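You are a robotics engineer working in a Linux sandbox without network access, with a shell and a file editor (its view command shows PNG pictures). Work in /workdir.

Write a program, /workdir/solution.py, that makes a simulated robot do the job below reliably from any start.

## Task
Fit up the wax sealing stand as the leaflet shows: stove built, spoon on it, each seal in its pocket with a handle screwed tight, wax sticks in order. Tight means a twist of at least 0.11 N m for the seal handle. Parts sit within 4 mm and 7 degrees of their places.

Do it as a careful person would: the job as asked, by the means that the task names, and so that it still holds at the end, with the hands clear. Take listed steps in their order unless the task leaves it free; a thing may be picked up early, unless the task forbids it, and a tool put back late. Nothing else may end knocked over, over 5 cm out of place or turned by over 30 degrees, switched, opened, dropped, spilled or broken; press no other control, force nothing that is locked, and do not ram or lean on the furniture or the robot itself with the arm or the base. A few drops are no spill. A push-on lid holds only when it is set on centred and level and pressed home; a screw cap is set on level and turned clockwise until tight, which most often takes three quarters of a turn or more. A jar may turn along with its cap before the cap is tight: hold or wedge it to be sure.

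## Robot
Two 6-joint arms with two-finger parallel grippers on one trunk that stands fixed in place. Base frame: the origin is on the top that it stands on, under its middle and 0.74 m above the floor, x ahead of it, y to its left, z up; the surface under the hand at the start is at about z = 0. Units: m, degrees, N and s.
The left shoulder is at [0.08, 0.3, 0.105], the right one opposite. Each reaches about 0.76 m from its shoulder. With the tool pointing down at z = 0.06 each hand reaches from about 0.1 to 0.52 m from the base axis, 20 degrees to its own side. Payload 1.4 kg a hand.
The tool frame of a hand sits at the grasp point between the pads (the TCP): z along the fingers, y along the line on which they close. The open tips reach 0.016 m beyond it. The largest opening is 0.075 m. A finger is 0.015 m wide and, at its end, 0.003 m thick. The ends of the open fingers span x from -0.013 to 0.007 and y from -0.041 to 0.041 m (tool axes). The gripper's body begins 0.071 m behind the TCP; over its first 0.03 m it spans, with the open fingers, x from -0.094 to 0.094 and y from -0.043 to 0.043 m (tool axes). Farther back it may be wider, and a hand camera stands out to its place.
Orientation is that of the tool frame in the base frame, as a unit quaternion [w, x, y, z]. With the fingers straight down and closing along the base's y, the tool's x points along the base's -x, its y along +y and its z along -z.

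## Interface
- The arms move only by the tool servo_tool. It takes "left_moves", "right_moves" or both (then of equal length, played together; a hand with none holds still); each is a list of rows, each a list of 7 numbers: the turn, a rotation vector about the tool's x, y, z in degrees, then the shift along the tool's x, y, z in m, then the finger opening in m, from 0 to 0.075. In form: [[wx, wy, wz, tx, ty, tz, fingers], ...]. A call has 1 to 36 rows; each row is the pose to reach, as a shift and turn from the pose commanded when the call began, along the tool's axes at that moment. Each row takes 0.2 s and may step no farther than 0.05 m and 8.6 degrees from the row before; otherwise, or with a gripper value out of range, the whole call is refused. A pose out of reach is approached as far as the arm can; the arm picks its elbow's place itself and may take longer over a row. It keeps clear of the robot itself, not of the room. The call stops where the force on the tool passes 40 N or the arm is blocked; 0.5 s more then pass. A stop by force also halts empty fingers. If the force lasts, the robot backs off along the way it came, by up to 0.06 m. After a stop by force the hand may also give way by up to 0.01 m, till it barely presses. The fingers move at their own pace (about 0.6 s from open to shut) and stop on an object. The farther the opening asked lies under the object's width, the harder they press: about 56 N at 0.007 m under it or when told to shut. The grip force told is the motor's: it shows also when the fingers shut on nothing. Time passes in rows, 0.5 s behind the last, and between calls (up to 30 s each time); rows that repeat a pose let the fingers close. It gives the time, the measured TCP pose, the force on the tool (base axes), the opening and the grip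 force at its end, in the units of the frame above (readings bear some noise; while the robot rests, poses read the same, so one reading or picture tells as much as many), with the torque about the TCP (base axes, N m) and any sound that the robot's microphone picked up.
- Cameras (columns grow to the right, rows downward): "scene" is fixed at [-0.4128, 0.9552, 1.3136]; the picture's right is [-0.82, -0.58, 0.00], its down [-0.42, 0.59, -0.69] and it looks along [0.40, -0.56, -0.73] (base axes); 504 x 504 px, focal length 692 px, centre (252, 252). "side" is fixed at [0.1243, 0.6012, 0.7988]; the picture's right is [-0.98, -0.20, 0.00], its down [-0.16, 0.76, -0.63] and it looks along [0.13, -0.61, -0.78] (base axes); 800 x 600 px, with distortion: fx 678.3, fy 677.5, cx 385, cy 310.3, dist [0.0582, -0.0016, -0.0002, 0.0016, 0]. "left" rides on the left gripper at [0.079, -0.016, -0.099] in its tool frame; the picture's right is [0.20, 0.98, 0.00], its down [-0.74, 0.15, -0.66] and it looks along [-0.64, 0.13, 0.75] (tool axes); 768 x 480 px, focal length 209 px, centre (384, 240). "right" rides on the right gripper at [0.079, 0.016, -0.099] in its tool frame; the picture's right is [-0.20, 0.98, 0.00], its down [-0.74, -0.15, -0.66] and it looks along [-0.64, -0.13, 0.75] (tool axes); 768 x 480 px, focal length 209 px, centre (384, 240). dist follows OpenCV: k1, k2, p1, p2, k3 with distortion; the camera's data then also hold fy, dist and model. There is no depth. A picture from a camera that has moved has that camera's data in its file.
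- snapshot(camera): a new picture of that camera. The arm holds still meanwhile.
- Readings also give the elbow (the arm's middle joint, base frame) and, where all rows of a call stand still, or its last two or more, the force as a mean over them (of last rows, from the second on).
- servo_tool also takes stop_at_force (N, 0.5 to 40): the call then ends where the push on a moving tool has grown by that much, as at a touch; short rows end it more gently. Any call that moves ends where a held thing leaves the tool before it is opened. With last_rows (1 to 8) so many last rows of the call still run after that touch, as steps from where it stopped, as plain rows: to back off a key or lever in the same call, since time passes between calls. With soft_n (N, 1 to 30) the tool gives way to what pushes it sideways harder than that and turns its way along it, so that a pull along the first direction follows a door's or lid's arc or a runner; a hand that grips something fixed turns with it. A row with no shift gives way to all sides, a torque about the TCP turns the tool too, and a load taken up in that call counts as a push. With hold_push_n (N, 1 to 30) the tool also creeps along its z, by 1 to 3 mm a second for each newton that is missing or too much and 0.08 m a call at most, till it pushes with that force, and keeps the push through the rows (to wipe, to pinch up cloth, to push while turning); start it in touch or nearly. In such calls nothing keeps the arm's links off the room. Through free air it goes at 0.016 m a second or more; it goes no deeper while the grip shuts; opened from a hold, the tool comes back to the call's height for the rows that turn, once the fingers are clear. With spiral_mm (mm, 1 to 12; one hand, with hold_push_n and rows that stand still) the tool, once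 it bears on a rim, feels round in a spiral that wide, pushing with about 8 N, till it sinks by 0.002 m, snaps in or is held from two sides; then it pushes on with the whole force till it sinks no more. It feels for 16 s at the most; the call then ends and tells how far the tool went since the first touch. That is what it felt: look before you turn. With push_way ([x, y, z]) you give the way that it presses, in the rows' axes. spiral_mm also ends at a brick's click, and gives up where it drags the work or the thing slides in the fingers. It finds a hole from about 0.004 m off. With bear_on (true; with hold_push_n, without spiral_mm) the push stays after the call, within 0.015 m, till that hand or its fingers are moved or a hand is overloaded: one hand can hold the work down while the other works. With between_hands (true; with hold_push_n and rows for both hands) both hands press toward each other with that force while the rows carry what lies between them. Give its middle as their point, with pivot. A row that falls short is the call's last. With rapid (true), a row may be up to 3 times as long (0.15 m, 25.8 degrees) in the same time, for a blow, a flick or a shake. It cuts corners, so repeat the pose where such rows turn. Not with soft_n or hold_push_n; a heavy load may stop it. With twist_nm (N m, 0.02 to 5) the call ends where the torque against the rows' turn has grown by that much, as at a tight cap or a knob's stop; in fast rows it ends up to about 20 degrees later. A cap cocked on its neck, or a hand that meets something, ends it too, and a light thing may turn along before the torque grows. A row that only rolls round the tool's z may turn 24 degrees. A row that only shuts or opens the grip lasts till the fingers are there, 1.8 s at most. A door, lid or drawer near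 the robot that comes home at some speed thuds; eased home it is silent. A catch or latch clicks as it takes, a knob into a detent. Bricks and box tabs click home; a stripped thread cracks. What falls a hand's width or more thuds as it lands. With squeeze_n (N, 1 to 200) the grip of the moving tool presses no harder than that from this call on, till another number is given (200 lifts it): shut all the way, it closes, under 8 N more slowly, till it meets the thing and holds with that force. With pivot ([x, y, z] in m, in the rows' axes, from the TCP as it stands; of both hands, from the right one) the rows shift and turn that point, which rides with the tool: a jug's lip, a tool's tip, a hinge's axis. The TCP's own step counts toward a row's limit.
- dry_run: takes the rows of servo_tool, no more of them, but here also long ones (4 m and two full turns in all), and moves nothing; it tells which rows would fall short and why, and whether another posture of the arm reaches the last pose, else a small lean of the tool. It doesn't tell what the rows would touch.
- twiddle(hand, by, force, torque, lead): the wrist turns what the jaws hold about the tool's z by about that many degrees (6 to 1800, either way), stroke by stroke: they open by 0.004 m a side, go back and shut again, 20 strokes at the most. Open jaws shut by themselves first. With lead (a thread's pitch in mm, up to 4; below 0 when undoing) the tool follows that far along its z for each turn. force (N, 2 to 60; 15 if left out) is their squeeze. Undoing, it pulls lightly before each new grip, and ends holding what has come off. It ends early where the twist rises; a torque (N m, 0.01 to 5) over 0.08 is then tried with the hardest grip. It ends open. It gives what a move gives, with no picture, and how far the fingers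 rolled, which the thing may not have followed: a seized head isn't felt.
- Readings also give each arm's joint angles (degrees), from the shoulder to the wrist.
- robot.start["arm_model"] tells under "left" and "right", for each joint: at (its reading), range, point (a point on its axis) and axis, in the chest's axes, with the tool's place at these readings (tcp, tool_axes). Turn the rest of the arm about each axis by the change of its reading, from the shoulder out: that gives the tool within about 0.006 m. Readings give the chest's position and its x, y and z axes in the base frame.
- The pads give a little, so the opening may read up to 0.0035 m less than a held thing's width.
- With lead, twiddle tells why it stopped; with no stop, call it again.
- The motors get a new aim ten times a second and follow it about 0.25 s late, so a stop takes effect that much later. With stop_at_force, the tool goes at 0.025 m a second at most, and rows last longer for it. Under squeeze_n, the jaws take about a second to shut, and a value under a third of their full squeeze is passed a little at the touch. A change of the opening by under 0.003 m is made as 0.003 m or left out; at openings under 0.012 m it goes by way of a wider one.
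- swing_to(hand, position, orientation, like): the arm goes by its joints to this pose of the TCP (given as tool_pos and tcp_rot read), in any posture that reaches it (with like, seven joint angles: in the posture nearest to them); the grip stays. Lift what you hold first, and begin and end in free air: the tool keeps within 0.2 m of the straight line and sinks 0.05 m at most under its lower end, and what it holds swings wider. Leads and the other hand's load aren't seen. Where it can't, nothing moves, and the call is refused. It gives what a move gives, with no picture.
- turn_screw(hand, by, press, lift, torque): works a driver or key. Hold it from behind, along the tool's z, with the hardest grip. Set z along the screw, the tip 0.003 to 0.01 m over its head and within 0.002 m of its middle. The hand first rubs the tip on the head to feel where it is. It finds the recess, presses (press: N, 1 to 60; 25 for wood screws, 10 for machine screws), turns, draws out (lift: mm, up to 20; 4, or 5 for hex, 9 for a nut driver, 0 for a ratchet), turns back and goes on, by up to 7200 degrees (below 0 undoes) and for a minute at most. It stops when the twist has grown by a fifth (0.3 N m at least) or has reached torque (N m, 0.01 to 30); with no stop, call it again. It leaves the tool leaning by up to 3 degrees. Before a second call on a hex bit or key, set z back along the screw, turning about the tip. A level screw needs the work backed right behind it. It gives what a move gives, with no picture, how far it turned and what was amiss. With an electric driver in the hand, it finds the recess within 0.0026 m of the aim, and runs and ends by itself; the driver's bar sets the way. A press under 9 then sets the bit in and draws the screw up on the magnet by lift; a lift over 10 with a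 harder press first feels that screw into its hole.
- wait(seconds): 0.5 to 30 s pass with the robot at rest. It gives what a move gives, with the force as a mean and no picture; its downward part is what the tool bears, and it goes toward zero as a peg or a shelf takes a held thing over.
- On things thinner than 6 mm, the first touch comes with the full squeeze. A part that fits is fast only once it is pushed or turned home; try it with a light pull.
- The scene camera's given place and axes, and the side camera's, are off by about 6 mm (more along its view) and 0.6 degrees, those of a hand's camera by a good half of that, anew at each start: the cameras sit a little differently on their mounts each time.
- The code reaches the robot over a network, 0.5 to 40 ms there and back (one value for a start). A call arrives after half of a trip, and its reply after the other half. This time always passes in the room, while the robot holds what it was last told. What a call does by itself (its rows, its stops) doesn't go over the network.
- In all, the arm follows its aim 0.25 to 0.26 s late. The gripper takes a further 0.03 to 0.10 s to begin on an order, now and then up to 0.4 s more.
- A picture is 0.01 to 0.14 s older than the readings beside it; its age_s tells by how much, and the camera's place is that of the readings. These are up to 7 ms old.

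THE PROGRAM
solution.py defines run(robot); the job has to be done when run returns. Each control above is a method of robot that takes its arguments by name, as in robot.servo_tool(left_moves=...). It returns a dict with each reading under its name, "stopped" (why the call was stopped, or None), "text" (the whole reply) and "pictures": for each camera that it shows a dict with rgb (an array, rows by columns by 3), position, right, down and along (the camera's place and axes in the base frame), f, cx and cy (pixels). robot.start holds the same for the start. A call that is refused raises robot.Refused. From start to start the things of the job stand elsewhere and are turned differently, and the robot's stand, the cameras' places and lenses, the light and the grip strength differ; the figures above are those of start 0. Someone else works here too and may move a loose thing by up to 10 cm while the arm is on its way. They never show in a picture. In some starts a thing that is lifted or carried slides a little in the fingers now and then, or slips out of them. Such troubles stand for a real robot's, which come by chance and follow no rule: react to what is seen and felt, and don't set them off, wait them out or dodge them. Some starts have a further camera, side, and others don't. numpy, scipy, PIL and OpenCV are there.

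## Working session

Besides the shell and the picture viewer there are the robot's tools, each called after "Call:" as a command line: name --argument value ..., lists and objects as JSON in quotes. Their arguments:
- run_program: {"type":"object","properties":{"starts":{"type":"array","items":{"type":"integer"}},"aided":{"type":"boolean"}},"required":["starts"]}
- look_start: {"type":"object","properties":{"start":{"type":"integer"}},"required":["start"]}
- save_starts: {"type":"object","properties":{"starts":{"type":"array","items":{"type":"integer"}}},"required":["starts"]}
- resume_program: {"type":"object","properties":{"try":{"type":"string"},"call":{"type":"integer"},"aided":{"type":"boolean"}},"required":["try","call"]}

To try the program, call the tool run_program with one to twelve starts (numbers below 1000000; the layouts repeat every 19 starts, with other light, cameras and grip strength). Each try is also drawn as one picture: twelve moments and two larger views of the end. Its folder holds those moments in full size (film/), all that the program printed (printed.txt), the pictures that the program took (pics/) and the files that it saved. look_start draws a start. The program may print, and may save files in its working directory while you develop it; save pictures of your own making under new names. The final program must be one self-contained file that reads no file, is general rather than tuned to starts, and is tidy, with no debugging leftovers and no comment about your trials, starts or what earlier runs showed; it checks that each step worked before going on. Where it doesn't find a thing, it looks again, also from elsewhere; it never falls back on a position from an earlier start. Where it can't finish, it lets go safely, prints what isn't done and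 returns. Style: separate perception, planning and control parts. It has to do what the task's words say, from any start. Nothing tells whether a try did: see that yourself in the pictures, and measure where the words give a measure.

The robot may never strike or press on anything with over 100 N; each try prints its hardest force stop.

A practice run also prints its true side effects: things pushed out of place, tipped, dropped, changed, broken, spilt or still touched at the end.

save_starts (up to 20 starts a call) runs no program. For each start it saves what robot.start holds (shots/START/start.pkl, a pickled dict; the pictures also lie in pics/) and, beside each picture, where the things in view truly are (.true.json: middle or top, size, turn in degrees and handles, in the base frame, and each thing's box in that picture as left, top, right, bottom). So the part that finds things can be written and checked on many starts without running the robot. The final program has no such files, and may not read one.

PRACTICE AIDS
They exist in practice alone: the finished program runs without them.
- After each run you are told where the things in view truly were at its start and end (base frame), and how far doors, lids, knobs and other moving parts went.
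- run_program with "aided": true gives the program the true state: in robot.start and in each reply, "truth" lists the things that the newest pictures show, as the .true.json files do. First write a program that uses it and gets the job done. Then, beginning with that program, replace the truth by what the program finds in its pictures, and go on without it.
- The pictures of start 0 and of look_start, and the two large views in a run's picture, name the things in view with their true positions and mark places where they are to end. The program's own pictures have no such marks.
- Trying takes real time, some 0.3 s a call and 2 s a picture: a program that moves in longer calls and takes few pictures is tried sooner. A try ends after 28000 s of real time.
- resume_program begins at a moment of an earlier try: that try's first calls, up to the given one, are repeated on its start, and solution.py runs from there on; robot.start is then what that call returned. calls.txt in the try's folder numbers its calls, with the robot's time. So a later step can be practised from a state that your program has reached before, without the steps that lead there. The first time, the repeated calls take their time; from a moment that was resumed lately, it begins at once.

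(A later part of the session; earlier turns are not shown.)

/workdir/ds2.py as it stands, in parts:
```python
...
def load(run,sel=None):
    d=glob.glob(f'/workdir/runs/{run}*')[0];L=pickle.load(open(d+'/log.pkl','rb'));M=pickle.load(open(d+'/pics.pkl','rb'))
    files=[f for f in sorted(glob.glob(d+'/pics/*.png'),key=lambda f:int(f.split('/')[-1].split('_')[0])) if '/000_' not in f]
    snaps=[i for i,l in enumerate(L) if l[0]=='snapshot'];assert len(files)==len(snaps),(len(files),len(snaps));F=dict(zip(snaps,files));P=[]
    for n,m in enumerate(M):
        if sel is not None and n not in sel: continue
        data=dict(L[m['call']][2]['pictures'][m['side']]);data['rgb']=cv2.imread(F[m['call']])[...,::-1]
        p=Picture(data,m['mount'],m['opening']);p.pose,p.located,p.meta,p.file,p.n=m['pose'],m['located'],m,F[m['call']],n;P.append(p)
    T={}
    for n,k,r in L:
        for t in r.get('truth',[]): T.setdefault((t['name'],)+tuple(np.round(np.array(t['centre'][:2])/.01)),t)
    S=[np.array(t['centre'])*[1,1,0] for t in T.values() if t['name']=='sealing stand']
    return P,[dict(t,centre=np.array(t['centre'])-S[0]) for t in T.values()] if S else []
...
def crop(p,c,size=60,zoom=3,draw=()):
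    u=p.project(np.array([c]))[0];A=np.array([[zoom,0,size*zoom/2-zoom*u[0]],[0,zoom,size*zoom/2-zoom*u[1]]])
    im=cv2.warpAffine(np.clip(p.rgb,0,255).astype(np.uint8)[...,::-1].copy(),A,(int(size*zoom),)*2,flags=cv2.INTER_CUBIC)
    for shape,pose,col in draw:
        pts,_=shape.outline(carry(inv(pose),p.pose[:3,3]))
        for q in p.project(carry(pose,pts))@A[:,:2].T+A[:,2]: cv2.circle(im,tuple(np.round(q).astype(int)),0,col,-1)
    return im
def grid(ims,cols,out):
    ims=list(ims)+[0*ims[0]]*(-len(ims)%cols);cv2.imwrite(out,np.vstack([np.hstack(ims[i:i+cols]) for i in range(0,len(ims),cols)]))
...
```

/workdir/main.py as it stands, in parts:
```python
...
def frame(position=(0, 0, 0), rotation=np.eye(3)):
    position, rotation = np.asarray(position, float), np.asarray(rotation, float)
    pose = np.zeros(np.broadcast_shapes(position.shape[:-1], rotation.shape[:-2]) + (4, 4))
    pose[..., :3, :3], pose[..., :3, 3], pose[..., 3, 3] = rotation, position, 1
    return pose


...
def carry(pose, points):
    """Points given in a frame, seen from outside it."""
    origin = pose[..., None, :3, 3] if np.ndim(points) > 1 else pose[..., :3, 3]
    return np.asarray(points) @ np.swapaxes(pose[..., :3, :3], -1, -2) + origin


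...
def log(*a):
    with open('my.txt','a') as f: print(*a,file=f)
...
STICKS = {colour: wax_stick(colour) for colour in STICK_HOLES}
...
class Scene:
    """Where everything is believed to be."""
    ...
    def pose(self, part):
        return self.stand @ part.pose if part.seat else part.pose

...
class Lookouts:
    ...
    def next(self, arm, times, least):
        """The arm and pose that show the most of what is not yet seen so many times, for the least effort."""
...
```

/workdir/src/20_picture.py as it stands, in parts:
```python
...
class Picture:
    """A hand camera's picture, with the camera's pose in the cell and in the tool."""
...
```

```bash
cd /workdir; cat > tmp/ctx.sh <<'EOF'
#!/bin/sh
# ctx.sh RUN before after from to : lines around TROUBLE
grep -v '^      \|stock' runs/$1/my.txt | sed 's/  */ /g; s/-0\.0/0/g; s/0\.0 /0 /g; s/attempt:[0-9]* //; s/array(//g' | cut -c1-${W:-130} | grep -n -B$2 -A$3 TROUBLE | sed -n "${4:-1},${5:-60}p"
EOF
chmod +x tmp/ctx.sh; tmp/ctx.sh 018_start1 5 7 14 110
```

```text
--
238- track seal handle -0.1 -0.2 0 | 0 0.1 0.5 200 0.66
239- pick 0.012 -0.5 0.3 0.9 | 0.2 -0.2 -0.1 [ 0 15 18 172]
240- track seal handle -0.1 0 0 | 0.1 0.1 0.2 304 0.65
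241- pick 0 0.3 -0.6 3.1 | 0.1 -0.6 0.1 [ 0 8 5 159]
242- track seal handle 0.7 0.2 -2.9 | -1.0 -1.8 -0.3 406 0.69
243:TROUBLE the seal handle is not where it was t 824/480 perform:2171 fit:2162 pick:1894
244- survey 2 0.24 3 0
245- track seal handle -0.4 -0.1 2.8 | 0.9 1.4 -0.6 347 0.63
246- track seal handle 1.3 -0.1 -0.1 | -0.2 0.1 -1.0 309 0.61
247-seal handle right 2.05 [[6.0, 30.0, 94.0, 61.0, 71.0, 26.0], [25.0, 3.0, 133.0, -24.0, 71.0, -13.0]] t 836/487
248- track seal handle -0.1 0 0.1 | 0.1 0.2 0.3 101 0.72
249- pick 0.03 -2.2 -0.6 -1.9 | -0.1 0 0.1 [ 0 7 5 190]
250- track seal handle -0.2 0 0 | 0 0.1 0.4 204 0.66
--
334- in hand 0.1 0 -0.3 | -0.4 0.2 0 106 0.72 0.4 0.0105 T(1 -0 -1 t1/2)
335- felt -1.1 3.0 -7.8 | 0.7 0.4 0 [ 2.1 -1. 1.9] [-0.3 0.1 -2.5]
336- down -0.3 2.0 -10.2 | 0.3 -0.1 0 [ 2. -1.1 2.6] [-0.3 0.1 -2.1]
337- track melting spoon 0 -0.4 -0.9 | 1.2 -0.1 0.7 321 0.66
338- seated -0.3 1.4 1.2 | 1.2 -0.4 0.6 (24 84 88 y-90 t0)
339:TROUBLE the melting spoon does not sit in its place t 1348/699 perform:2171 fit:2167
340- survey 6 0.24 3 0
341- track stove leg 0.2 -0.3 0.3 | -0.7 0.5 0 63 0.61
342- track stove leg -0.1 -0.2 0.2 | -1.2 0.4 0 24 0.58
343- track stove leg 0.1 0 0.2 | -1.0 -0.2 0 72 0.55
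344- track melting spoon 0.3 0.4 -1.4 | 0.6 -0.7 0.2 468 0.69
345- track stove plate -0.2 0.6 0.2 | -0.3 0.3 0.2 377 0.62
346- track tea light 0.7 -0.7 0.1 | -1.3 -1.4 0 76 0.82
--
350- track red wax stick -0.9 -1.5 -0.2 | -0.7 0.9 7.2 162 0.56
351- pick 0.012 -1.2 -0.9 0.4 | 0.6 -0.9 -7.0 [ 0 6 20 63]
352- track red wax stick -2.3 0 0.1 | -0.1 0 -4.8 245 0.49
353- pick 0 1.9 0.5 0.1 | 0 -0.2 5.0 [ 0 3 20 73]
354- track red wax stick -1.5 -0.1 2.0 | 0.5 0 3.7 322 0.58
355:TROUBLE the red wax stick is not where it was t 1370/714 perform:2171 fit:2162 pick:1894
356- survey 3 0.24 2 0
357- track red wax stick 4.2 0.5 -2.1 | -0.8 -0.1 -7.1 123 0.56
358- track green wax stick -1.6 -0.8 0.1 | -0.6 1.4 -8.8 144 0.65
359- track blue wax stick 0.1 0.4 0 | -0.1 0 -7.5 87 0.61
360-red wax stick left 0.85 [[-1.0, 7.0, 108.0, 40.0, 91.0, 2.0], [28.0, 2.0, 110.0, 45.0, 104.0, 26.0]] t 1380/719
361- track red wax stick -5.3 0 1.2 | 0.6 8.7 4.6 70 0.62
362- pick 0.03 -8.2 0.4 -0.2 | -0.6 -8.8 -4.0 [ 0 10 25 62]
--
393- in hand 0.3 -0.1 -0.2 | 0.1 0.2 0 72 0.66 0.4 0.0103 T(-2 -0 -0 t8/9)
394- in hand 0.1 0 -0.1 | 0 0.1 0 72 0.68 0.2 0.0103 T(-2 0 -1 t8/9)
395- hover 135.0 0.1 -0.9 1.0 | -0.2 -0.3 -0.2 [30 37 6 87] [-0.3 -0. -4.3]
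396- in hand 0.1 -0.1 -0.1 | 0.1 0.1 0 64 0.72 0.2 0.0103 T(-3 -0 -1 t1/2)
397- felt -1.2 0.1 -0.6 | -0.5 -0.5 -0.1 [-2. 0. 6.1] [-0.4 0. -3.8]
398:TROUBLE the red wax stick does not go in t 1475/776 perform:2171 fit:2163 insert:2043
399- in hand -0.4 -0.6 0.2 | 0.3 -0.3 -0.2 72 0.49 0.8 0.0103 T(-3 0 -0 t0/1)
400- track red wax stick 3.2 -0.3 0.5 | -0.5 0 8.1 209 0.58
401- survey 6 0.24 3 0
402- track red wax stick -0.6 -0.6 0 | 0.6 -0.2 -10.7 171 0.67
403- track stove leg -0.4 -0.5 0.2 | -0.7 1.0 0 42 0.51
404- track stove leg -0.1 -0.1 0.3 | -0.6 -0.5 0 66 0.61
405- track melting spoon -0.6 2.1 0.6 | 1.1 -1.1 0.4 403 0.64
--
441- in hand -0.1 0.1 -0.2 | 0.1 -0.3 -0.2 41 0.70 0.4 0.0105 T(-1 2 2 t1/4)
442- felt -2.0 2.6 -7.6 | 0.6 1.1 0.2 [0.6 0.7 6.3] [-0.2 0.2 -1.2]
443- down -2.1 2.7 -7.6 | 0.5 0.1 0.1 [0.8 0.2 3.1] [-0.1 0.3 -0.9]
444- track melting spoon -0.1 -0.1 -2.0 | 1.5 2.5 0.1 281 0.62
445- seated -2.1 2.7 2.3 | 2.0 2.5 0.1 (24 82 88 y-91 t0)
446:TROUBLE the melting spoon does not sit in its place t 1564/841 perform:2171 fit:2167
447- survey 7 0.24 3 0
448- track red wax stick 0.5 -0.3 0.4 | -0.5 -0.9 0 32 0.48
449- track stove leg 0.4 0 0.2 | 0.6 0.2 0 49 0.57
450- track stove leg -0.1 -1.2 0.2 | -0.6 0.3 0 40 0.58
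451- track stove leg 3.5 -0.6 0.6 | -1.6 -7.4 0 101 0.45
452- track melting spoon 0.9 -2.2 -1.7 | -0.5 -2.5 -0.5 408 0.62
453- track stove plate -0.4 0.8 0.3 | -0.5 0 -0.1 366 0.49
454- track tea light -0.1 -0.3 0.8 | -1.8 0 0 99 0.68
455- survey 1 0.24 2 0
456- track stove leg -9.8 0.4 -0.2 | 0.8 14.3 -0.3 48 0.57
457:TROUBLE there is no way to take the stove leg to its place t 1585/852 perform:2171 fit:2159 plan:2153
458- survey 11 0.24 7 0
459- track stove leg 1.0 0.6 1.1 | 0.3 -1.2 0 82 0.66
460- track stove leg 7.2 0.3 0.7 | 0.9 -7.9 0 130 0.55
461- track seal handle -0.5 0.1 0.4 | -0.4 0.7 0 502 0.54
462- track seal handle -0.8 0.1 0.7 | -0.1 1.0 0 464 0.51
463- track seal handle -0.8 0.9 1.6 | 0.7 0.4 0 446 0.46
464- track melting spoon -0.9 0.5 0.1 | 1.8 -0.8 -0.5 616 0.66
--
536- track oval seal 0.2 -0.3 -0.3 | -0.6 -1.3 -2.0 61 0.87
537- track tea light -0.1 0 0 | 0.2 0.3 0 101 0.68
538- survey 2 0.24 2 0
539- track stove leg 0.2 1.8 -0.2 | 1.8 0.9 0.1 46 0.68
540- track stove leg -6.1 2.7 1.1 | 4.5 6.3 -1.3 24 0.52
541:TROUBLE there is no way to take the stove leg to its place t 1777/959 perform:2171 fit:2159 plan:2153
542- survey 3 0.24 3 0
543- track red wax stick -0.5 0.1 -0.1 | 0 -0.1 2.0 251 0.70
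544- track green wax stick -0.3 -0.3 -0.1 | -0.3 -0.1 -1.0 230 0.58
545- track stove leg -0.8 0.5 0.1 | 0.9 1.3 0 97 0.69
546- survey 2 0.24 2 0
547- track stove leg -1.9 -0.5 0 | -0.3 1.0 0 57 0.54
548- track stove leg -11.7 -0.7 3.5 | 0.5 14.2 0.8 8 0.60
549:TROUBLE there is no way to take the stove leg to its place t 1794/969 perform:2171 fit:2159 plan:2153
550- survey 11 0.24 4 0
```

```bash
cd /workdir; cat > tmp/q.py <<'EOF'
import pickle
for i in range(19):
    s=pickle.load(open(f'shots/{i}/start.pkl','rb'))
    print(i,[(c,p['rgb'].shape[:2],round(p['f'],1),p['cx'],p['cy'],p.get('dist')) for c,p in s['pictures'].items() if c in('left','right')])
EOF
./py tmp/q.py | head -8; grep -v '^      \|stock' runs/018_start1/my.txt | sed 's/  */ /g; s/-0\.0/0/g; s/0\.0 /0 /g' | sed -n '347,397p' | cut -c1-120
```

```text
0 [('right', (480, 768), 208.7, 384.0, 240.0, None), ('left', (480, 768), 208.7, 384.0, 240.0, None)]
1 [('right', (480, 768), 208.7, 384.0, 240.0, None), ('left', (480, 768), 208.7, 384.0, 240.0, None)]
2 [('right', (480, 768), 208.7, 384.0, 240.0, None), ('left', (480, 768), 208.7, 384.0, 240.0, None)]
3 [('right', (480, 768), 208.7, 384.0, 240.0, None), ('left', (480, 768), 208.7, 384.0, 240.0, None)]
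4 [('right', (480, 768), 208.7, 384.0, 240.0, None), ('left', (480, 768), 208.7, 384.0, 240.0, None)]
5 [('right', (480, 768), 208.7, 384.0, 240.0, None), ('left', (480, 768), 208.7, 384.0, 240.0, None)]
6 [('right', (480, 768), 208.7, 384.0, 240.0, None), ('left', (480, 768), 208.7, 384.0, 240.0, None)]
7 [('right', (480, 768), 208.7, 384.0, 240.0, None), ('left', (480, 768), 208.7, 384.0, 240.0, None)]
red wax stick left 0.86 [[1.0, 6.0, 109.0, 39.0, 95.0, 6.0], [28.0, 2.0, 110.0, 45.0, 104.0, 26.0]] t 1359/706
 track red wax stick 0.2 -0.8 0.3 | -0.3 -0.5 -3.7 91 0.55
 pick 0.03 0.5 0.4 -2.1 | 0.5 0.8 3.7 [ 0 10 23 64]
 track red wax stick -0.9 -1.5 -0.2 | -0.7 0.9 7.2 162 0.56
 pick 0.012 -1.2 -0.9 0.4 | 0.6 -0.9 -7.0 [ 0 6 20 63]
 track red wax stick -2.3 0 0.1 | -0.1 0 -4.8 245 0.49
 pick 0 1.9 0.5 0.1 | 0 -0.2 5.0 [ 0 3 20 73]
 track red wax stick -1.5 -0.1 2.0 | 0.5 0 3.7 322 0.58
TROUBLE the red wax stick is not where it was t 1370/714 attempt:2181 perform:2171 fit:2162 pick:1894
 survey 3 0.24 2 0
 track red wax stick 4.2 0.5 -2.1 | -0.8 -0.1 -7.1 123 0.56
 track green wax stick -1.6 -0.8 0.1 | -0.6 1.4 -8.8 144 0.65
 track blue wax stick 0.1 0.4 0 | -0.1 0 -7.5 87 0.61
red wax stick left 0.85 [[-1.0, 7.0, 108.0, 40.0, 91.0, 2.0], [28.0, 2.0, 110.0, 45.0, 104.0, 26.0]] t 1380/719
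 track red wax stick -5.3 0 1.2 | 0.6 8.7 4.6 70 0.62
 pick 0.03 -8.2 0.4 -0.2 | -0.6 -8.8 -4.0 [ 0 10 25 62]
 track red wax stick 4.7 0.2 -1.2 | 0.1 -8.7 -1.0 164 0.53
 pick 0.012 6.6 0.5 -0.7 | -0.1 9.0 0.8 [ 0 9 26 78]
 track red wax stick -0.8 -0.6 0.2 | -0.4 0 -2.5 251 0.56
 pick 0 1.1 0.6 2.7 | 0.5 -0.4 2.7 [ 0 12 17 72]
 track red wax stick -0.5 0.5 0 | 0.8 0.1 5.2 286 0.53
 pick 0 1.0 0 1.1 | -0.7 -0.3 -5.2 [ 0 15 21 70]
 gripped 0.0103 0.011
 in hand 0 0 0 | 0 0 0 32 0.40 0.1 0.0103 T(-1 -1 0 t1/1)
 in hand 0.1 0 0 | 0 0 0 61 0.44 0.1 0.0103 T(-2 0 0 t1/1)
 in hand 0 -0.3 0 | 0.2 0 -0.1 72 0.69 0.3 0.0103 T(-1 0 -1 t9/9)
 in hand 0.2 -0.1 -0.1 | 0.1 0.1 0 72 0.63 0.2 0.0103 T(-1 -1 -1 t8/8)
 hover 135.0 0 0.1 0.1 | 0 0 0 [24 36 7 96] [-0.3 0.1 -1. ]
 in hand 0.3 0.1 -0.1 | 0 0.2 0 64 0.73 0.3 0.0103 T(-2 -0 -0 t0/1)
 felt -1.9 0.8 -1.4 | -0.5 0.1 0.3 [-2. 0.4 6.5] [-0.3 0.1 -2.5]
 in hand 0.2 0 -0.1 | 0 0.1 0 72 0.58 0.3 0.0103 T(-2 -0 -1 t8/8)
 in hand 0.2 0 -0.1 | 0 0.1 0 72 0.65 0.3 0.0103 T(-2 1 -0 t8/8)
 hover 45.0 0.5 0.5 0.7 | -0.1 0.1 0.2 [ 25 29 4 112] [-0.2 0. -4.4]
 in hand -0.1 -0.1 0 | 0 -0.1 0 64 0.76 0.1 0.0103 T(-2 -0 -0 t1/2)
 felt 4.1 2.5 -0.4 | 0.5 -1.4 0.5 [ 1.2 -0.1 4.9] [-0.2 -0. -4.3]
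 in hand 0 -0.1 0 | 0 0 0 72 0.69 0.1 0.0103 DOUBT T(-2 -0 -1 t8/8)
 WITNESS 2 [ 3. -218. -89.] -0.3 0 0 | 0 -0.1 0 150 0.68 T(-1 -0 0 t8/8)
 in hand 0.1 -0.1 -0.1 | 0 0.1 0 72 0.73 0.1 0.0103 T(-1 0 -0 t8/8)
 hover -135.0 -0.6 -0.9 -0.4 | 0 0.2 -0.2 [27 37 6 89] [-0.2 0. -3.9]
 in hand 0.3 0.2 -0.2 | -0.1 0.2 0.1 64 0.69 0.4 0.0103 T(-2 0 -1 t0/1)
 felt 0 -0.7 -0.5 | -0.1 -0.5 -0.3 [-1.4 0. 7.5] [-0.4 0. -3.8]
 in hand 0.2 0 -0.1 | 0 0.1 0 72 0.71 0.2 0.0103 T(-3 0 -0 t8/8)
 in hand 0.2 0 -0.1 | 0 0.1 0 72 0.72 0.2 0.0103 T(-2 -0 0 t8/8)
 hover -45.0 0.5 0.6 0.7 | 0 0.2 -0.1 [ 26 27 5 103] [-0.3 0. -4.7]
 in hand 0.1 -0.1 -0.1 | 0 0.1 0 64 0.65 0.2 0.0103 T(-2 -0 -1 t2/3)
 felt 5.7 -7.6 -0.7 | -1.6 -1.7 -0.2 [2.3 0.3 3.4] [-0.5 0.1 -5. ]
 in hand 0.3 -0.1 -0.2 | 0.1 0.2 0 72 0.66 0.4 0.0103 T(-2 -0 -0 t8/9)
 in hand 0.1 0 -0.1 | 0 0.1 0 72 0.68 0.2 0.0103 T(-2 0 -1 t8/9)
 hover 135.0 0.1 -0.9 1.0 | -0.2 -0.3 -0.2 [30 37 6 87] [-0.3 -0. -4.3]
 in hand 0.1 -0.1 -0.1 | 0.1 0.1 0 64 0.72 0.2 0.0103 T(-3 -0 -1 t1/2)
 felt -1.2 0.1 -0.6 | -0.5 -0.5 -0.1 [-2. 0. 6.1] [-0.4 0. -3.8]
```

```bash
cd /workdir; cat > ds3.py <<'EOF'
from ds2 import *
class Run:
    def __init__(s,run):
        d=s.d=glob.glob(f'/workdir/runs/{run}')[0];s.L=pickle.load(open(d+'/log.pkl','rb'));s.M=pickle.load(open(d+'/pics.pkl','rb'))
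        files=[f for f in sorted(glob.glob(d+'/pics/*.png'),key=lambda f:int(f.split('/')[-1].split('_')[0])) if '/000_' not in f]
        s.F=dict(zip([i for i,l in enumerate(s.L) if l[0]=='snapshot'],files))
        s.S=next((np.array(t['centre'])*[1,1,0] for n,k,r in s.L for t in r.get('truth',[]) if t['name']=='sealing stand'),None)
    def pic(s,m):
        data=dict(s.L[m['call']][2]['pictures'][m['side']]);data['rgb']=cv2.imread(s.F[m['call']])[...,::-1]
        p=Picture(data,m['mount'],m['opening']);p.pose,p.located,p.meta,p.file,p.call=m['pose'],m['located'],m,s.F[m['call']],m['call']
        p.truth=[dict(t,centre=np.array(t['centre'])-s.S) for t in s.L[m['call']][2].get('truth',[])]
        return p
    def pics(s,a,b): return [s.pic(m) for m in s.M if a<=m['call']<=b]
    def scene(s,p):
        sc=Scene();sc.landmarks.stand=p.meta['stand'].copy();sc.unseen=[];sc.robot=frame([-s.S[0],-s.S[1],0]);return sc
def label(im,t):
    cv2.putText(im,str(t),(3,12),0,.4,(0,255,255),1);return im
EOF
cat > tmp/v1.py <<'EOF'
from ds3 import *
r=Run('018_start1');P=r.pics(706,740)[:12];k=STICKS['red'];T=frame([.015,.265,.009])
grid([label(crop(p,carry(T,k.middle)+[0,0,.01],130,2.5,[(k.shape,T,(0,255,0))]),p.call) for p in P[:8]],4,'tmp/v.png')
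for p in P[:8]: print(p.call,p.meta['counts'],(p.pose[:3,3]*1e3).round(),[(t['centre']*1e3,t['yaw'],t['tilt']) for t in p.truth if 'stick' in t['name']][:1])
EOF
./py tmp/v1.py
```

```text
706 [ 30  17   6 169] [-106.   28.  252.] [(array([ 15., 265.,  54.]), -90.0, 0)]
708 [ 0 10 23 64] [-101.  234.  165.] [(array([ 15., 265.,  54.]), -90.0, 0)]
710 [ 0  6 20 63] [-104.  239.  148.] [(array([ 15., 265.,  54.]), -90.0, 0)]
712 [ 0  3 20 73] [-99. 227. 138.] [(array([ 15., 265.,  54.]), -90.0, 0)]
714 [ 0 13 21 76] [-103.  237.  138.] [(array([ 15., 265.,  54.]), -90.0, 0)]
717 [ 36   4  29 131] [-102.  279.  224.] [(array([ 15., 265.,  54.]), -90.0, 0)]
719 [ 31  35  20 114] [-28. 309. 227.] [(array([ 15., 265.,  54.]), -90.0, 0)]
721 [ 0 10 25 62] [-103.  243.  168.] [(array([ 15., 265.,  54.]), -90.0, 0)]
```

View /workdir/tmp/v.png

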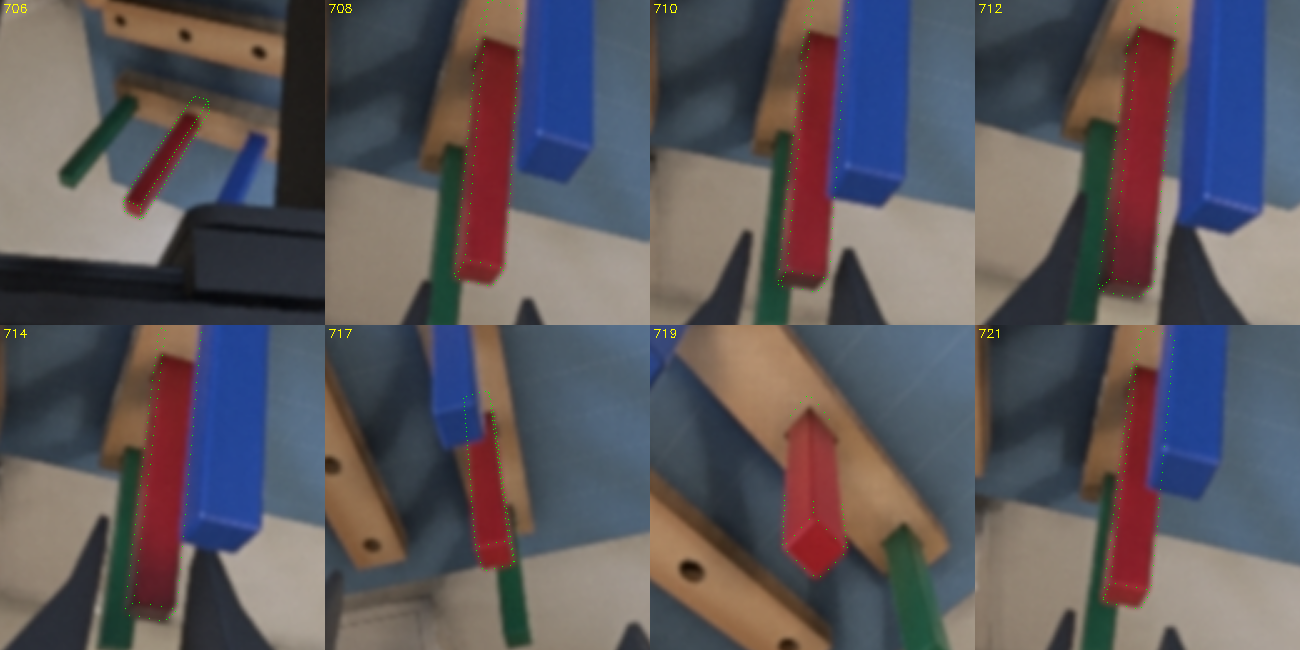

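```bash
cd /workdir; grep -n 'TROUBLE' runs/018_start2/my.txt | cut -c1-140 | sed 's/attempt:[0-9]* //' | head -26; echo; grep 'WITNESS' runs/018_start2/my.txt | sed 's/  */ /g; s/-0\.0/0/g; s/0\.0 /0 /g'
```

```text
230:TROUBLE a pose is out of reach t 766/428 perform:2173 tighten:2052 travel:1747 path_of:1679
239:TROUBLE the robot would be in its own way t 778/434 perform:2173 tighten:2052 travel:1747 _follow:80 follow:1733 send:1707 
267:TROUBLE a pose is out of reach t 841/475 perform:2173 tighten:2052 travel:1747 path_of:1679
305:TROUBLE a pose is out of reach t 965/544 perform:2173 tighten:2052 travel:1747 path_of:1679
331:TROUBLE a pose is out of reach t 1036/585 perform:2173 tighten:2052 travel:1747 path_of:1679
363:TROUBLE a pose is out of reach t 1138/641 perform:2173 tighten:2052 travel:1747 path_of:1679
397:TROUBLE a pose is out of reach t 1244/701 perform:2173 tighten:2052 travel:1747 path_of:1679
425:TROUBLE a pose is out of reach t 1314/742 perform:2173 tighten:2052 travel:1747 path_of:1679
467:TROUBLE stopped in row 5 (right hand): the arm was blocked; the commanded pose is now the measured one t 1436/820 perform:2
496:TROUBLE the seal handle is not gripped as planned t 1502/855 perform:2171 fit:2162 pick:1906
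503:TROUBLE there is no way to take the hexagon seal to its place t 1524/866 perform:2171 fit:2159 plan:2153
510:TROUBLE there is no way to take the hexagon seal to its place t 1540/875 perform:2171 fit:2159 plan:2153
516:TROUBLE there is no way to take the hexagon seal to its place t 1557/884 perform:2171 fit:2159 plan:2153
523:TROUBLE there is no way to take the hexagon seal to its place t 1574/893 perform:2171 fit:2159 plan:2153
530:TROUBLE there is no way to take the hexagon seal to its place t 1589/902 perform:2171 fit:2159 plan:2153
536:TROUBLE there is no way to take the hexagon seal to its place t 1606/911 perform:2171 fit:2159 plan:2153
543:TROUBLE there is no way to take the hexagon seal to its place t 1623/920 perform:2171 fit:2159 plan:2153
550:TROUBLE there is no way to take the hexagon seal to its place t 1639/929 perform:2171 fit:2159 plan:2153
586:TROUBLE it is not clear how the seal handle sits in the hand t 1750/998 perform:2171 fit:2163 insert:2021 witness:1951
605:TROUBLE the seal handle is not where it was t 1807/1026 perform:2171 fit:2162 pick:1894
644:TROUBLE the seal handle does not sit in its place t 1918/1098 perform:2171 fit:2167
674:TROUBLE the melting spoon is not where it was t 2180/1199 perform:2171 fit:2162 pick:1894
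719:TROUBLE the melting spoon does not sit in its place t 2420/1324 perform:2171 fit:2167
765:TROUBLE the green wax stick does not sit in its place t 2536/1393 perform:2171 fit:2167
777:TROUBLE the green wax stick is not where it was t 2557/1404 perform:2171 fit:2162 pick:1894
789:TROUBLE there is no way to take the stove leg to its place t 2581/1417 perform:2171 fit:2159 plan:2153

 WITNESS 2 [ -0. -243. -107.] 1.7 0 -1.0 | 0 0.4 0 119 0.45 T(-1 -0 1 t5/5)
 WITNESS 2 [ -31. -231. -59.] -0.7 0.3 1.7 | -0.1 -2.1 0.1 63 0.77 T(0 -1 2 t12/13)
 WITNESS 2 [ -17. -162. -45.] -0.3 0.2 2.1 | -0.1 -1.9 0.1 66 0.55 T(0 -1 2 t13/14)
 WITNESS 2 [ -36. -222. 6.] -0.8 0.2 1.9 | -0.1 -2.1 0.1 64 0.61 T(-1 -0 2 t13/13)
 WITNESS 2 [-26. 188. -48.] -0.3 0 0.6 | 0 -0.2 0 248 0.58 T(1 7 0 t1/1)
 WITNESS 2 [ 36. 204. -93.] 0 0 0.1 | 0 -0.2 0 89 0.66 T(-0 -1 -0 t8/8)
 WITNESS 2 [-90. 205. -76.] 0.1 0 0 | 0 0.1 0 100 0.71 T(-0 0 1 t7/7)
 WITNESS 2 [-48. 245. -6.] -0.2 0 1.4 | 0 1.4 0 92 0.57 T(1 1 -0 t7/7)
 WITNESS 2 [-32. 235. -7.] 1.1 0.2 -2.1 | -0.1 2.6 0.1 154 0.52 T(0 0 0 t11/12)
 WITNESS 2 [-59. 222. -37.] 1.3 0 -2.0 | 0 4.6 0 167 0.48 T(0 0 1 t12/13)
 WITNESS 2 [-34. 217. -15.] -1.1 -0.1 2.7 | 0.1 0 0 190 0.60 T(0 1 0 t8/8)
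 WITNESS 2 [-35. 218. -21.] -1.2 -0.3 4.0 | 0.1 -0.1 -0.1 189 0.61 T(0 1 0 t7/7)
 WITNESS 2 [-42. 208. -27.] -1.8 -0.1 0.4 | 0.1 0 0 186 0.50 T(0 1 -0 t9/9)
 WITNESS 2 [ -7. 190. -60.] 0.4 -0.1 -0.8 | 0.1 0.4 0 189 0.54 T(0 0 -1 t9/9)
 WITNESS 2 [-37. 219. -19.] -0.6 -0.2 2.3 | 0.1 0.7 -0.1 188 0.65 T(-1 1 1 t8/8)
 WITNESS 2 [-37. 218. -21.] -0.6 -0.1 2.5 | 0.1 0.8 0 187 0.63 T(-0 1 1 t8/8)
 WITNESS 2 [-43. 209. -28.] 0 -0.2 -0.7 | 0.1 1.5 -0.1 188 0.58 T(-0 0 -1 t10/10)
 WITNESS 2 [-33. 220. -17.] -0.8 -0.1 2.3 | 0 0.8 0 191 0.58 T(0 0 0 t8/8)
 WITNESS 2 [-42. 211. -26.] 0.1 0 -0.7 | 0 1.4 0 187 0.53 T(-0 1 -1 t10/10)
 WITNESS 2 [-36. 220. -17.] -0.4 0 2.3 | 0 1.1 0 189 0.62 T(0 1 -0 t8/8)
 WITNESS 2 [-43. 189. 20.] 1.0 -0.1 1.2 | 0 4.7 0 182 0.56 T(0 -0 -0 t5/5)
 WITNESS 2 [ 37. 172. -65.] 0.3 0 -0.3 | 0 2.7 0 186 0.53 T(1 0 -1 t9/9)
 WITNESS 2 [-35. 152. -17.] 2.3 0 -3.6 | 0 5.8 0 179 0.53 T(1 0 -1 t11/11)
 WITNESS 2 [-31. 187. 21.] 0.2 -0.1 -0.2 | 0 1.9 0 172 0.60 T(-0 0 1 t8/8)
 WITNESS 2 [-49. 180. 22.] 0.8 0.1 -2.1 | 0 2.6 0.1 179 0.66 T(0 -0 -0 t9/8)
 WITNESS 2 [-46. 160. 30.] 2.4 0.2 -3.6 | -0.1 3.9 0 157 0.50 T(-0 0 0 t12/13)
 WITNESS 2 [-54. 191. 21.] 2.7 0.2 -4.8 | -0.1 5.1 0.1 161 0.57 T(0 -0 0 t20/21)
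 WITNESS 2 [-73. 154. -10.] -2.0 0 4.9 | 0 4.9 0 188 0.27 T(9 10 5 t12/29)
 WITNESS 2 [-32. 152. -61.] 0.4 0 0.9 | 0 -2.6 0 154 0.20 T(5 6 -7 t10/42)
 WITNESS 2 [-39. 205. 2.] 0.4 0.2 -0.4 | -0.1 0.3 0.1 175 0.58 T(0 1 0 t7/8)
 WITNESS 2 [-35. 201. 13.] 1.5 -0.1 -4.4 | 0 4.9 0 170 0.58 T(-1 1 -0 t14/14)
 WITNESS 2 [-55. 183. 23.] 0.5 -0.2 -2.3 | 0.1 2.4 -0.1 177 0.57 T(0 -0 -1 t11/11)
 WITNESS 2 [-210. -229. -173.] -0.7 1.1 3.0 | -6.3 -0.1 0 206 0.47 T(2 0 -2 t7/8)
 WITNESS 2 [-152. -232. -136.] -0.3 0 -1.4 | 0.7 -1.0 0 202 0.45 T(-1 1 -2 t1/3)
 WITNESS 2 [ 44. -249. -89.] -2.3 0.4 -0.5 | -0.2 -0.8 0.1 142 0.72 T(0 0 3 t8/8)
 WITNESS 2 [ 47. -246. -30.] 0.6 0.1 1.4 | 0 1.3 0.1 152 0.71 T(-0 -0 0 t8/8)
 WITNESS 2 [ 29. -247. -24.] -1.9 0.3 0.3 | -0.2 -0.6 0 135 0.70 T(-3 3 20 t9/9)
 WITNESS 2 [ 41. -242. -51.] 13.7 -0.3 -3.7 | 0.2 10.4 0 150 0.70 T(3 2 16 t13/14)
 WITNESS 2 [ 38. -263. -111.] 33.3 -0.2 -15.8 | 0.1 26.7 0 156 0.51 T(0 1 -0 t41/41)
 WITNESS 2 [ 21. -206. -24.] 0.2 0.1 -0.2 | 0 -0.4 0.1 143 0.74 T(-0 0 1 t10/11)
```

```bash
cd /workdir; cat > tmp/show.sh <<'EOF'
#!/bin/sh
sed -n "$2,$3p" runs/$1/my.txt | grep -v '^      \|stock' | grep -v "${X:-NOTHING}" | sed 's/  */ /g; s/-0\.0/0/g; s/0\.0 /0 /g; s/attempt:[0-9]* //; s/array(//g; s/\.0,/,/g; s/seal handle/H/; s/wax stick//; s/stove //' | cut -c1-${W:-120}
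EOF
chmod +x tmp/show.sh; X='  pick ' tmp/show.sh 018_start2 205 305
```

```text
 stroke 2.62 1.1 -0.4 0.2 | -0.2 -0.1 0.1 0.0248 0.01 [-0.9 0.3 -0.4] (35 -40 86 y-148 t0)
 stroke 3.00 0.2 -0.7 1.0 | 0 0 0 0.0246 0.03 [-0.9 0.2 -0.5] (35 -40 85 y78 t0)
 stroke 3.38 -0.4 -0.8 1.1 | -0.1 -0.1 -0.1 0.0246 0.01 [-0.9 0.2 -0.5] (35 -41 85 y-55 t1)
 stroke 3.75 0.3 0 0.2 | 0.1 0 -0.1 0.0248 0.26 [-0.9 0.2 -0.6] (35 -40 85 y-160 t0)
 stroke 4.12 -0.4 -1.0 0.2 | -0.3 0.1 -0.1 0.0246 0.25 [-0.9 0.3 -0.3] (40 -40 86 y-159 t6)
 track H -0.1 -0.4 -0.3 | -0.4 1.1 0 233 0.65
H right 1.61 [[-4, 15, 118, 48, 67, 84.0], [33, 1, 127, -10, 92, 0.0]] t 706/397
 track H 0.3 0.5 -0.2 | -0.1 0 0.5 97 0.66
 track H 0 0.1 0 | -0.1 0 0.1 195 0.66
 track H -0.1 -0.3 -1.7 | -3.6 -0.1 0.2 300 0.69
 gripped 0.0246 0.026
 in hand 0.1 0.1 0.1 | 0 0 0.1 74 0.60 0.2 0.0246 T(-0 1 1 t80/85)
 in hand 0 0 0.1 | 0 -0.1 0 74 0.66 0.1 0.0246 T(-0 1 0 t80/85)
 in hand 0 0 0.1 | 0 0 0 74 0.55 0.1 0.0246 T(-0 -0 -0 t8/13)
 WITNESS 2 [-59. 222. -37.] 1.3 0 -2.0 | 0 4.6 0 167 0.48 T(0 0 1 t12/13)
 in hand -0.3 0 0.2 | 0 -0.2 0 72 0.60 0.4 0.0246 T(1 0 -1 t8/8)
 hover -150 1.5 0.3 0.1 | 0.6 -0.2 -0.4 [28 24 4 33] [-0.9 0.2 -1.2]
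 in hand -0.5 0 0.3 | 0 -0.4 0 72 0.62 0.6 0.0246 T(-0 0 -0 t0/1)
 felt -1.1 -1.1 -3.9 | 0.1 0.3 -0.3 [-1.6 -0.9 3.3] [-1. 0.3 -0.3]
 down -1.1 -1.0 -3.9 | 0.1 0.3 -0.4 [-1.1 -0.7 3. ] [-1. 0.3 -0. ]
 track H 0.2 0.5 -0.7 | 0 0.3 0 205 0.67
 seated -0.6 -0.4 1.2 | 0.2 0.5 0 (35 -106 90 y165 t0)
TROUBLE a pose is out of reach t 766/428 perform:2173 tighten:2052 travel:1747 path_of:1679
 survey 5 0.24 2 0
 track H -1.5 1.2 1.9 | 0.6 1.2 0 237 0.48
 track H 0.3 -0.2 0.7 | -0.3 -1.4 0 170 0.49
 track square seal 0.2 0.2 -0.1 | 0.7 -1.3 0 47 0.77
 track hexagon seal 0.1 0.1 -0.1 | -0.6 -1.1 -0.2 60 0.75
 track oval seal -0.2 -0.1 0.3 | -0.1 -0.1 1.0 109 0.78
 route cost 75.0
 refused [ 26.1 39. 43.3 88.1 58.8 -85.2] 0.15575131543171375
TROUBLE the robot would be in its own way t 778/434 perform:2173 tighten:2052 travel:1747 _follow:80 follow:1733 send:17
 survey 5 0.24 2 0
 track H -1.9 0.3 2.4 | 0 1.3 0 205 0.47
 track H -0.4 0.2 0 | 0.4 -0.2 0 183 0.50
 track square seal 0.3 0.3 0.1 | 0.7 -1.5 -0.1 56 0.79
 track hexagon seal 0.2 0.1 0 | -0.3 -0.6 0.4 59 0.73
 track oval seal 0 -0.1 0.8 | 0.4 -1.1 0.9 110 0.80
H right 1.31 [[32, 12, 98, 29, 91, 1.0], [32, 11, 100, 27, 91, 1.0]] t 788/440
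 track H 0.2 -0.4 -0.1 | 0.8 -0.5 0 123 0.54
 track H 0.7 0 -0.7 | 0.4 -2.5 0 246 0.55
 track H 0.1 0 -0.1 | 0.1 -0.4 0 357 0.54
 track H 0.1 0 -0.1 | -0.1 0.2 0 471 0.55
 gripped 0.0248 0.026
 in hand 0.2 0 0 | 0 0.1 0 92 0.50 0.2 0.0248 T(-2 -1 -0 t2/0)
 in hand 0 0.2 0.2 | -0.1 -0.1 0 92 0.47 0.3 0.0248 T(-2 -1 1 t0/0)
 in hand 0 0.1 0.1 | 0 0 0 93 0.47 0.1 0.0248 T(-3 -1 1 t8/8)
 WITNESS 2 [-34. 217. -15.] -1.1 -0.1 2.7 | 0.1 0 0 190 0.60 T(0 1 0 t8/8)
 in hand 0.1 -0.1 -0.3 | 0.1 0.2 0 93 0.51 0.3 0.0248 T(-1 1 -1 t8/8)
 hover 150 -0.7 0 -1.2 | -0.2 0.2 0 [34 21 8 55] [-0.8 0.1 -1.4]
 in hand -0.1 0 -0.1 | 0 0 0 93 0.55 0.1 0.0248 T(-1 0 -2 t0/0)
 felt -0.4 0.2 -5.1 | -0.1 0.5 -0.1 [-1. -1. 3.1] [-0.9 0.1 -0.1]
 down -0.6 0 -4.6 | 0 0.3 -0.1 [1.3 1.1 2.1] [-0.8 0.2 -0.3]
 track H -0.6 0 0.4 | 0.8 -1.9 0 242 0.53
 seated -0.7 -0.4 1.2 | 0.9 -1.8 0 (35 -106 90 y165 t0)
TROUBLE a pose is out of reach t 841/475 perform:2173 tighten:2052 travel:1747 path_of:1679
 survey 5 0.24 3 0
 track H -1.7 -0.2 2.7 | -0.8 1.1 0 276 0.52
 track H -1.3 -0.3 0.4 | -0.5 0.9 0 377 0.51
 track square seal 0.5 0.4 0.2 | 1.7 -2.4 -0.4 91 0.73
 track hexagon seal -0.1 0.6 0 | 1.0 -1.0 -0.1 85 0.72
 track oval seal -0.2 0.1 0 | 1.5 0 -0.2 180 0.76
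H right 1.31 [[32, 12, 98, 30, 92, 1.0], [32, 11, 100, 27, 91, 0.0]] t 855/481
 track H -0.7 -0.3 -0.3 | 0.3 -0.7 0 121 0.51
 track H 0.3 0.1 -0.2 | 0.9 -1.3 0 239 0.52
 track H 0.4 0.2 -0.3 | 0.4 -0.4 0 356 0.53
 gripped 0.0248 0.026
 in hand 0.4 0 -0.1 | 0 0.2 0 92 0.49 0.4 0.0248 T(-2 -1 0 t1/0)
 in hand 0.2 0.1 0 | 0 0.1 0 92 0.41 0.2 0.0248 T(-3 -1 1 t1/0)
 in hand -0.2 0 0.2 | 0 -0.2 0 92 0.47 0.3 0.0248 T(-2 -1 1 t8/7)
 WITNESS 2 [-35. 218. -21.] -1.2 -0.3 4.0 | 0.1 -0.1 -0.1 189 0.61 T(0 1 0 t7/7)
 in hand 0.1 -0.1 -0.1 | 0.1 0 0 93 0.51 0.2 0.0248 T(1 0 -2 t8/8)
 hover 150 -0.5 -0.4 -1.0 | -0.3 0.2 0 [36 23 8 54] [-0.7 0.2 -1.4]
 in hand 0.4 -0.1 -0.2 | 0 0.3 0 93 0.42 0.5 0.0248 T(1 1 -3 t0/1)
 felt 0.1 1.4 1.7 | 0.5 0.1 -0.1 [-0.6 -1. 4.1] [-1. -0. -0.2]
 in hand 0.6 0.1 -2.2 | -0.1 1.1 0 92 0.55 2.4 0.0248 DOUBT T(-0 -0 -1 t9/9)
 WITNESS 2 [-42. 208. -27.] -1.8 -0.1 0.4 | 0.1 0 0 186 0.50 T(0 1 -0 t9/9)
 in hand 1.1 0 -0.4 | 0 0.9 0 93 0.54 1.2 0.0248 T(1 0 -0 t9/8)
 hover 180 0 1.1 -0.3 | -0.2 0.5 0.3 [36 21 18 49] [-0.9 0.3 -0.1]
 in hand 1.0 0.1 -0.5 | 0 0.8 0 93 0.43 1.2 0.0248 T(2 1 -1 t1/1)
 felt 0.4 1.8 3.1 | 0.5 0.2 -0.3 [-1.6 -1. 4.3] [-0.9 0.1 0.9]
 in hand 0.2 0.1 -0.2 | 0 0.2 0 93 0.48 0.3 0.0248 DOUBT T(0 1 -0 t9/9)
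 WITNESS 2 [ -7. 190. -60.] 0.4 -0.1 -0.8 | 0.1 0.4 0 189 0.54 T(0 0 -1 t9/9)
 in hand 0.6 0 -0.3 | 0 0.5 0 92 0.53 0.7 0.0248 T(0 -0 -0 t8/8)
 hover 150 0.2 0.1 -1.7 | -0.4 0.5 0.1 [34 17 7 51] [-0.8 0.2 0.1]
 in hand -0.5 0 0.2 | 0 -0.4 0 93 0.50 0.6 0.0248 T(-1 0 -1 t0/2)
 felt -1.8 -0.8 -4.3 | 0 0.3 -0.2 [ 0.3 -1.7 2.9] [-0.8 0.1 1.2]
 down -1.6 -0.7 -4.2 | 0 0.3 -0.2 [-0.7 -1.4 2.9] [-0.8 0.2 0.9]
 track H 0.6 0.5 -0.1 | 0.7 -1.3 0 236 0.58
 seated -0.7 -0.3 1.2 | 0.8 -1.2 0 (35 -106 90 y165 t0)
TROUBLE a pose is out of reach t 965/544 perform:2173 tighten:2052 travel:1747 path_of:1679
```

```bash
cd /workdir; grep -n 'TROUBLE\|STOP' runs/018_start3/my.txt | cut -c1-110 | sed 's/attempt:[0-9]* //' | head -8;  X='  pick ' tmp/show.sh 018_start3 60 190
```

```text
83:TROUBLE the stove leg does not sit in its place t 232/146 perform:2171 fit:2167
101:TROUBLE the stove leg is not gripped as planned t 270/171 perform:2171 fit:2162 pick:1906
115:TROUBLE the stove leg is not gripped as planned t 296/187 perform:2171 fit:2162 pick:1906
145:TROUBLE the stove leg is not gripped as planned t 328/209 perform:2171 fit:2162 pick:1906
159:TROUBLE the stove leg is not gripped as planned t 354/225 perform:2171 fit:2162 pick:1906
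177:  STOP stopped in row 5 (right hand): the held thing left the tool; the commanded pose is now the measured
184:TROUBLE stopped in row 5 (right hand): the held thing left the tool; the commanded pose is now the measure
215:  STOP stopped in row 9 (right hand): the held thing left the tool; the commanded pose is now the measured
 in hand -0.1 -0.1 0 | 0 0 0 14 0.66 0.1 0.0067 T(0 -0 -0 t1/1)
 felt -0.2 0.2 -13.7 | 0.5 0.7 0.1 [0.3 0.5 0.3] [ 0. -0. 0.9]
 down -0.4 0.3 -19.6 | 0.1 0.2 0.1 [ 2.5 -1.5 1.3] [0.1 0. 0.4]
 track leg 0.8 -1.1 -0.2 | -0.5 -0.1 0 115 0.68
 seated 0.4 -0.7 0.1 | -0.4 -0.1 0 (48 53 54 y-88 t0)
leg left 1.21 [[24, 11, 109, 30, 90, 0.0], [43, 35, 71, 42, 88, -2.0]] t 201/121
 track leg 1.1 -0.8 -0.1 | 0 -0.1 0 63 0.69
 track leg 0.3 0 0 | 0 0 0 124 0.72
 track leg 0.1 0 0 | 0 0 0 182 0.73
 gripped 0.0065 0.008
 in hand 0.1 0.2 -0.1 | -0.1 0.1 0.1 15 0.64 0.3 0.0065 T(2 -1 -1 t0/0)
 in hand 0 0.3 0 | -0.1 0 0.1 31 0.82 0.3 0.0065 T(2 -0 0 t1/1)
 in hand 0 0.2 0 | -0.1 0 0.1 31 0.52 0.2 0.0065 T(1 -1 0 t10/10)
 in hand 0 0.1 0 | -0.1 0 0 31 0.56 0.1 0.0065 T(1 -1 1 t10/10)
 hover 150 0.1 -0.6 1.1 | 0 -0.1 -0.2 [65 41 2 40] [0.3 0.1 0.4]
 in hand 0 0.1 0 | 0 0 0 18 0.36 0.1 0.0066 T(-1 1 -1 t1/9)
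 felt -3.4 4.0 -7.3 | 0.5 0.7 0.2 [-2.6 2.1 3.7] [ 0.2 0.1 -0.5]
 down -0.4 1.2 -15.8 | -0.2 0 0 [-0.5 -0.4 7.6] [0.2 0. 0. ]
 track leg 0.1 -0.8 15.6 | 0.4 0 0 145 0.33
 seated 0.1 0.3 19.5 | 0 -0.1 0 (25 14 54 y-118 t0)
TROUBLE the leg does not sit in its place t 232/146 perform:2171 fit:2167
 survey 3 0.24 4 0
 track leg -1.6 0.5 0.3 | 0.8 1.6 0 150 0.48
 track leg -0.4 0.3 0 | 0 0 0 234 0.33
 track tea light -0.2 -0.4 1.4 | 0.7 -3.0 0 183 0.77
leg right 1.16 [[35, 16, 100, 27, 95, 5.0], [35, 17, 103, 22, 95, 5.0]] t 249/155
 track leg -0.3 0 0.1 | 0.2 1.0 0 76 0.49
 track leg 0.3 0 -0.1 | -0.1 -0.7 0 152 0.44
 track leg -0.1 -0.1 0 | 0 0 0 225 0.44
 track leg 0.1 0.1 -0.1 | 0 0 0 298 0.43
 track leg -0.1 -0.1 0 | 0 0 0 298 0.45
 gripped 0 0.008
 track leg 0.2 -0.5 0 | -0.1 0 0 151 0.43
TROUBLE the leg is not gripped as planned t 270/171 perform:2171 fit:2162 pick:1906
 survey 3 0.24 2 0
 track leg 0.6 -0.2 -0.2 | -0.3 -0.1 0 108 0.50
 track leg 0.1 -0.3 -0.2 | -0.3 -1.2 0 111 0.36
 track tea light 0 -0.3 0.8 | 0.7 -1.5 0 118 0.86
leg right 1.17 [[35, 16, 101, 25, 96, 5.0], [35, 17, 103, 22, 95, 5.0]] t 280/176
 track leg -0.6 0.2 0.2 | 0.3 1.1 0 75 0.39
 track leg 0.2 0.1 0 | 0 0 0 147 0.41
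 track leg 0 0 0 | 0 0 0 217 0.42
 gripped 0 0.008
 track leg 0.3 -0.4 -0.1 | 0 -0.1 0 149 0.46
TROUBLE the leg is not gripped as planned t 296/187 perform:2171 fit:2162 pick:1906
 survey 3 0.24 2 0
 track leg 0.7 0.2 -0.4 | 0 0 0 112 0.51
 track leg 0.1 0.1 0.1 | -0.1 0 0 111 0.29
 track tea light -0.2 -0.4 1.0 | 0.5 -1.4 0 118 0.85
 survey 28 0.28 3 1
 seek 0.13 [('leg', [24., 14., 73.]), '(25 14 54 y-116 t0)')]
leg right 1.17 [[32, 16, 100, 26, 85, -8.0], [35, 17, 103, 23, 95, 5.0]] t 309/194
 track leg -0.3 -0.4 0.2 | -0.5 0.2 0 78 0.43
 track leg 0 0.2 -0.2 | 0.8 0.9 0 151 0.41
 track leg 0.1 0.1 -0.1 | 0 0.1 0 216 0.46
 track leg 0 0 0 | 0 0 0 279 0.47
 track leg 0 0.1 0 | 0.1 0.1 0 287 0.46
 gripped 0.0007 0.008
 track leg 0.3 -0.4 0.1 | 0 0 0 151 0.44
TROUBLE the leg is not gripped as planned t 328/209 perform:2171 fit:2162 pick:1906
 survey 3 0.24 2 0
 track leg 1.0 0.1 0.1 | 0.1 -0.6 0 106 0.53
 track leg -0.1 0.1 0 | -0.1 -0.2 0 113 0.33
 track tea light -0.1 -0.4 1.0 | 0.5 -2.2 0 118 0.89
leg right 1.17 [[35, 16, 100, 27, 95, 6.0], [35, 17, 103, 23, 95, 5.0]] t 339/214
 track leg 0.2 0.1 -0.1 | 0.1 0.1 0 77 0.41
 track leg 0 -0.1 0 | 0 0 0 152 0.42
 track leg 0 0 0 | 0.1 0 0 225 0.44
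 gripped 0 0.008
 track leg 0 -0.2 0 | -0.1 0.1 0 151 0.44
TROUBLE the leg is not gripped as planned t 354/225 perform:2171 fit:2162 pick:1906
 survey 3 0.24 2 0
 track leg 0.5 0.3 0 | 0.2 0 0 108 0.58
 track leg 0.2 0.2 0.1 | -0.1 0 0 111 0.33
 track tea light -0.2 -0.4 1.0 | 0.4 -1.9 0 118 0.90
leg right 1.17 [[35, 16, 100, 27, 95, 6.0], [35, 17, 103, 23, 95, 5.0]] t 365/230
 track leg -0.3 0 0 | 0 0 0 77 0.45
 track leg 0.1 0 0 | 0 0 0 151 0.44
 track leg 0 0 0 | 0.1 0.1 0 223 0.44
 track leg -0.1 0.1 0.1 | 0.1 0.1 0 290 0.45
 track leg 0 0 0 | 0 0 0 290 0.46
 gripped 0.0065 0.008
 in hand 0.1 -0.2 -0.1 | 0.1 0.1 -0.1 32 0.55 0.2 0.0065 T(-1 0 20 t0/1)
 STOP stopped in row 5 (right hand): the held thing left the tool; the commanded pose is now the measured one | time_s: 
left_tool_pos: [0.2816, 0.3629, 0.1987]
left_tcp_rot: [0.217, -0.128, 0.967, 0.034]
left_force: [1.1, -1.7, 0.2]
left_moment: [01, 02, 0.04]
left_opening: 0.075
left_gripper_force: 0 [-0.6 -0.6 -0.5]
TROUBLE stopped in row 5 (right hand): the held thing left the tool; the commanded pose is now the measured one t 382/24
 survey 3 0.24 2 0
 track leg 0.8 -0.2 0.3 | -0.1 -0.4 0 119 0.64
 track hexagon seal -0.1 0.1 0.1 | 0 0.1 0.4 135 0.72
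 track tea light -0.3 -0.4 1.3 | 0.6 -1.7 0 118 0.91
 survey 29 0.28 4 0
```

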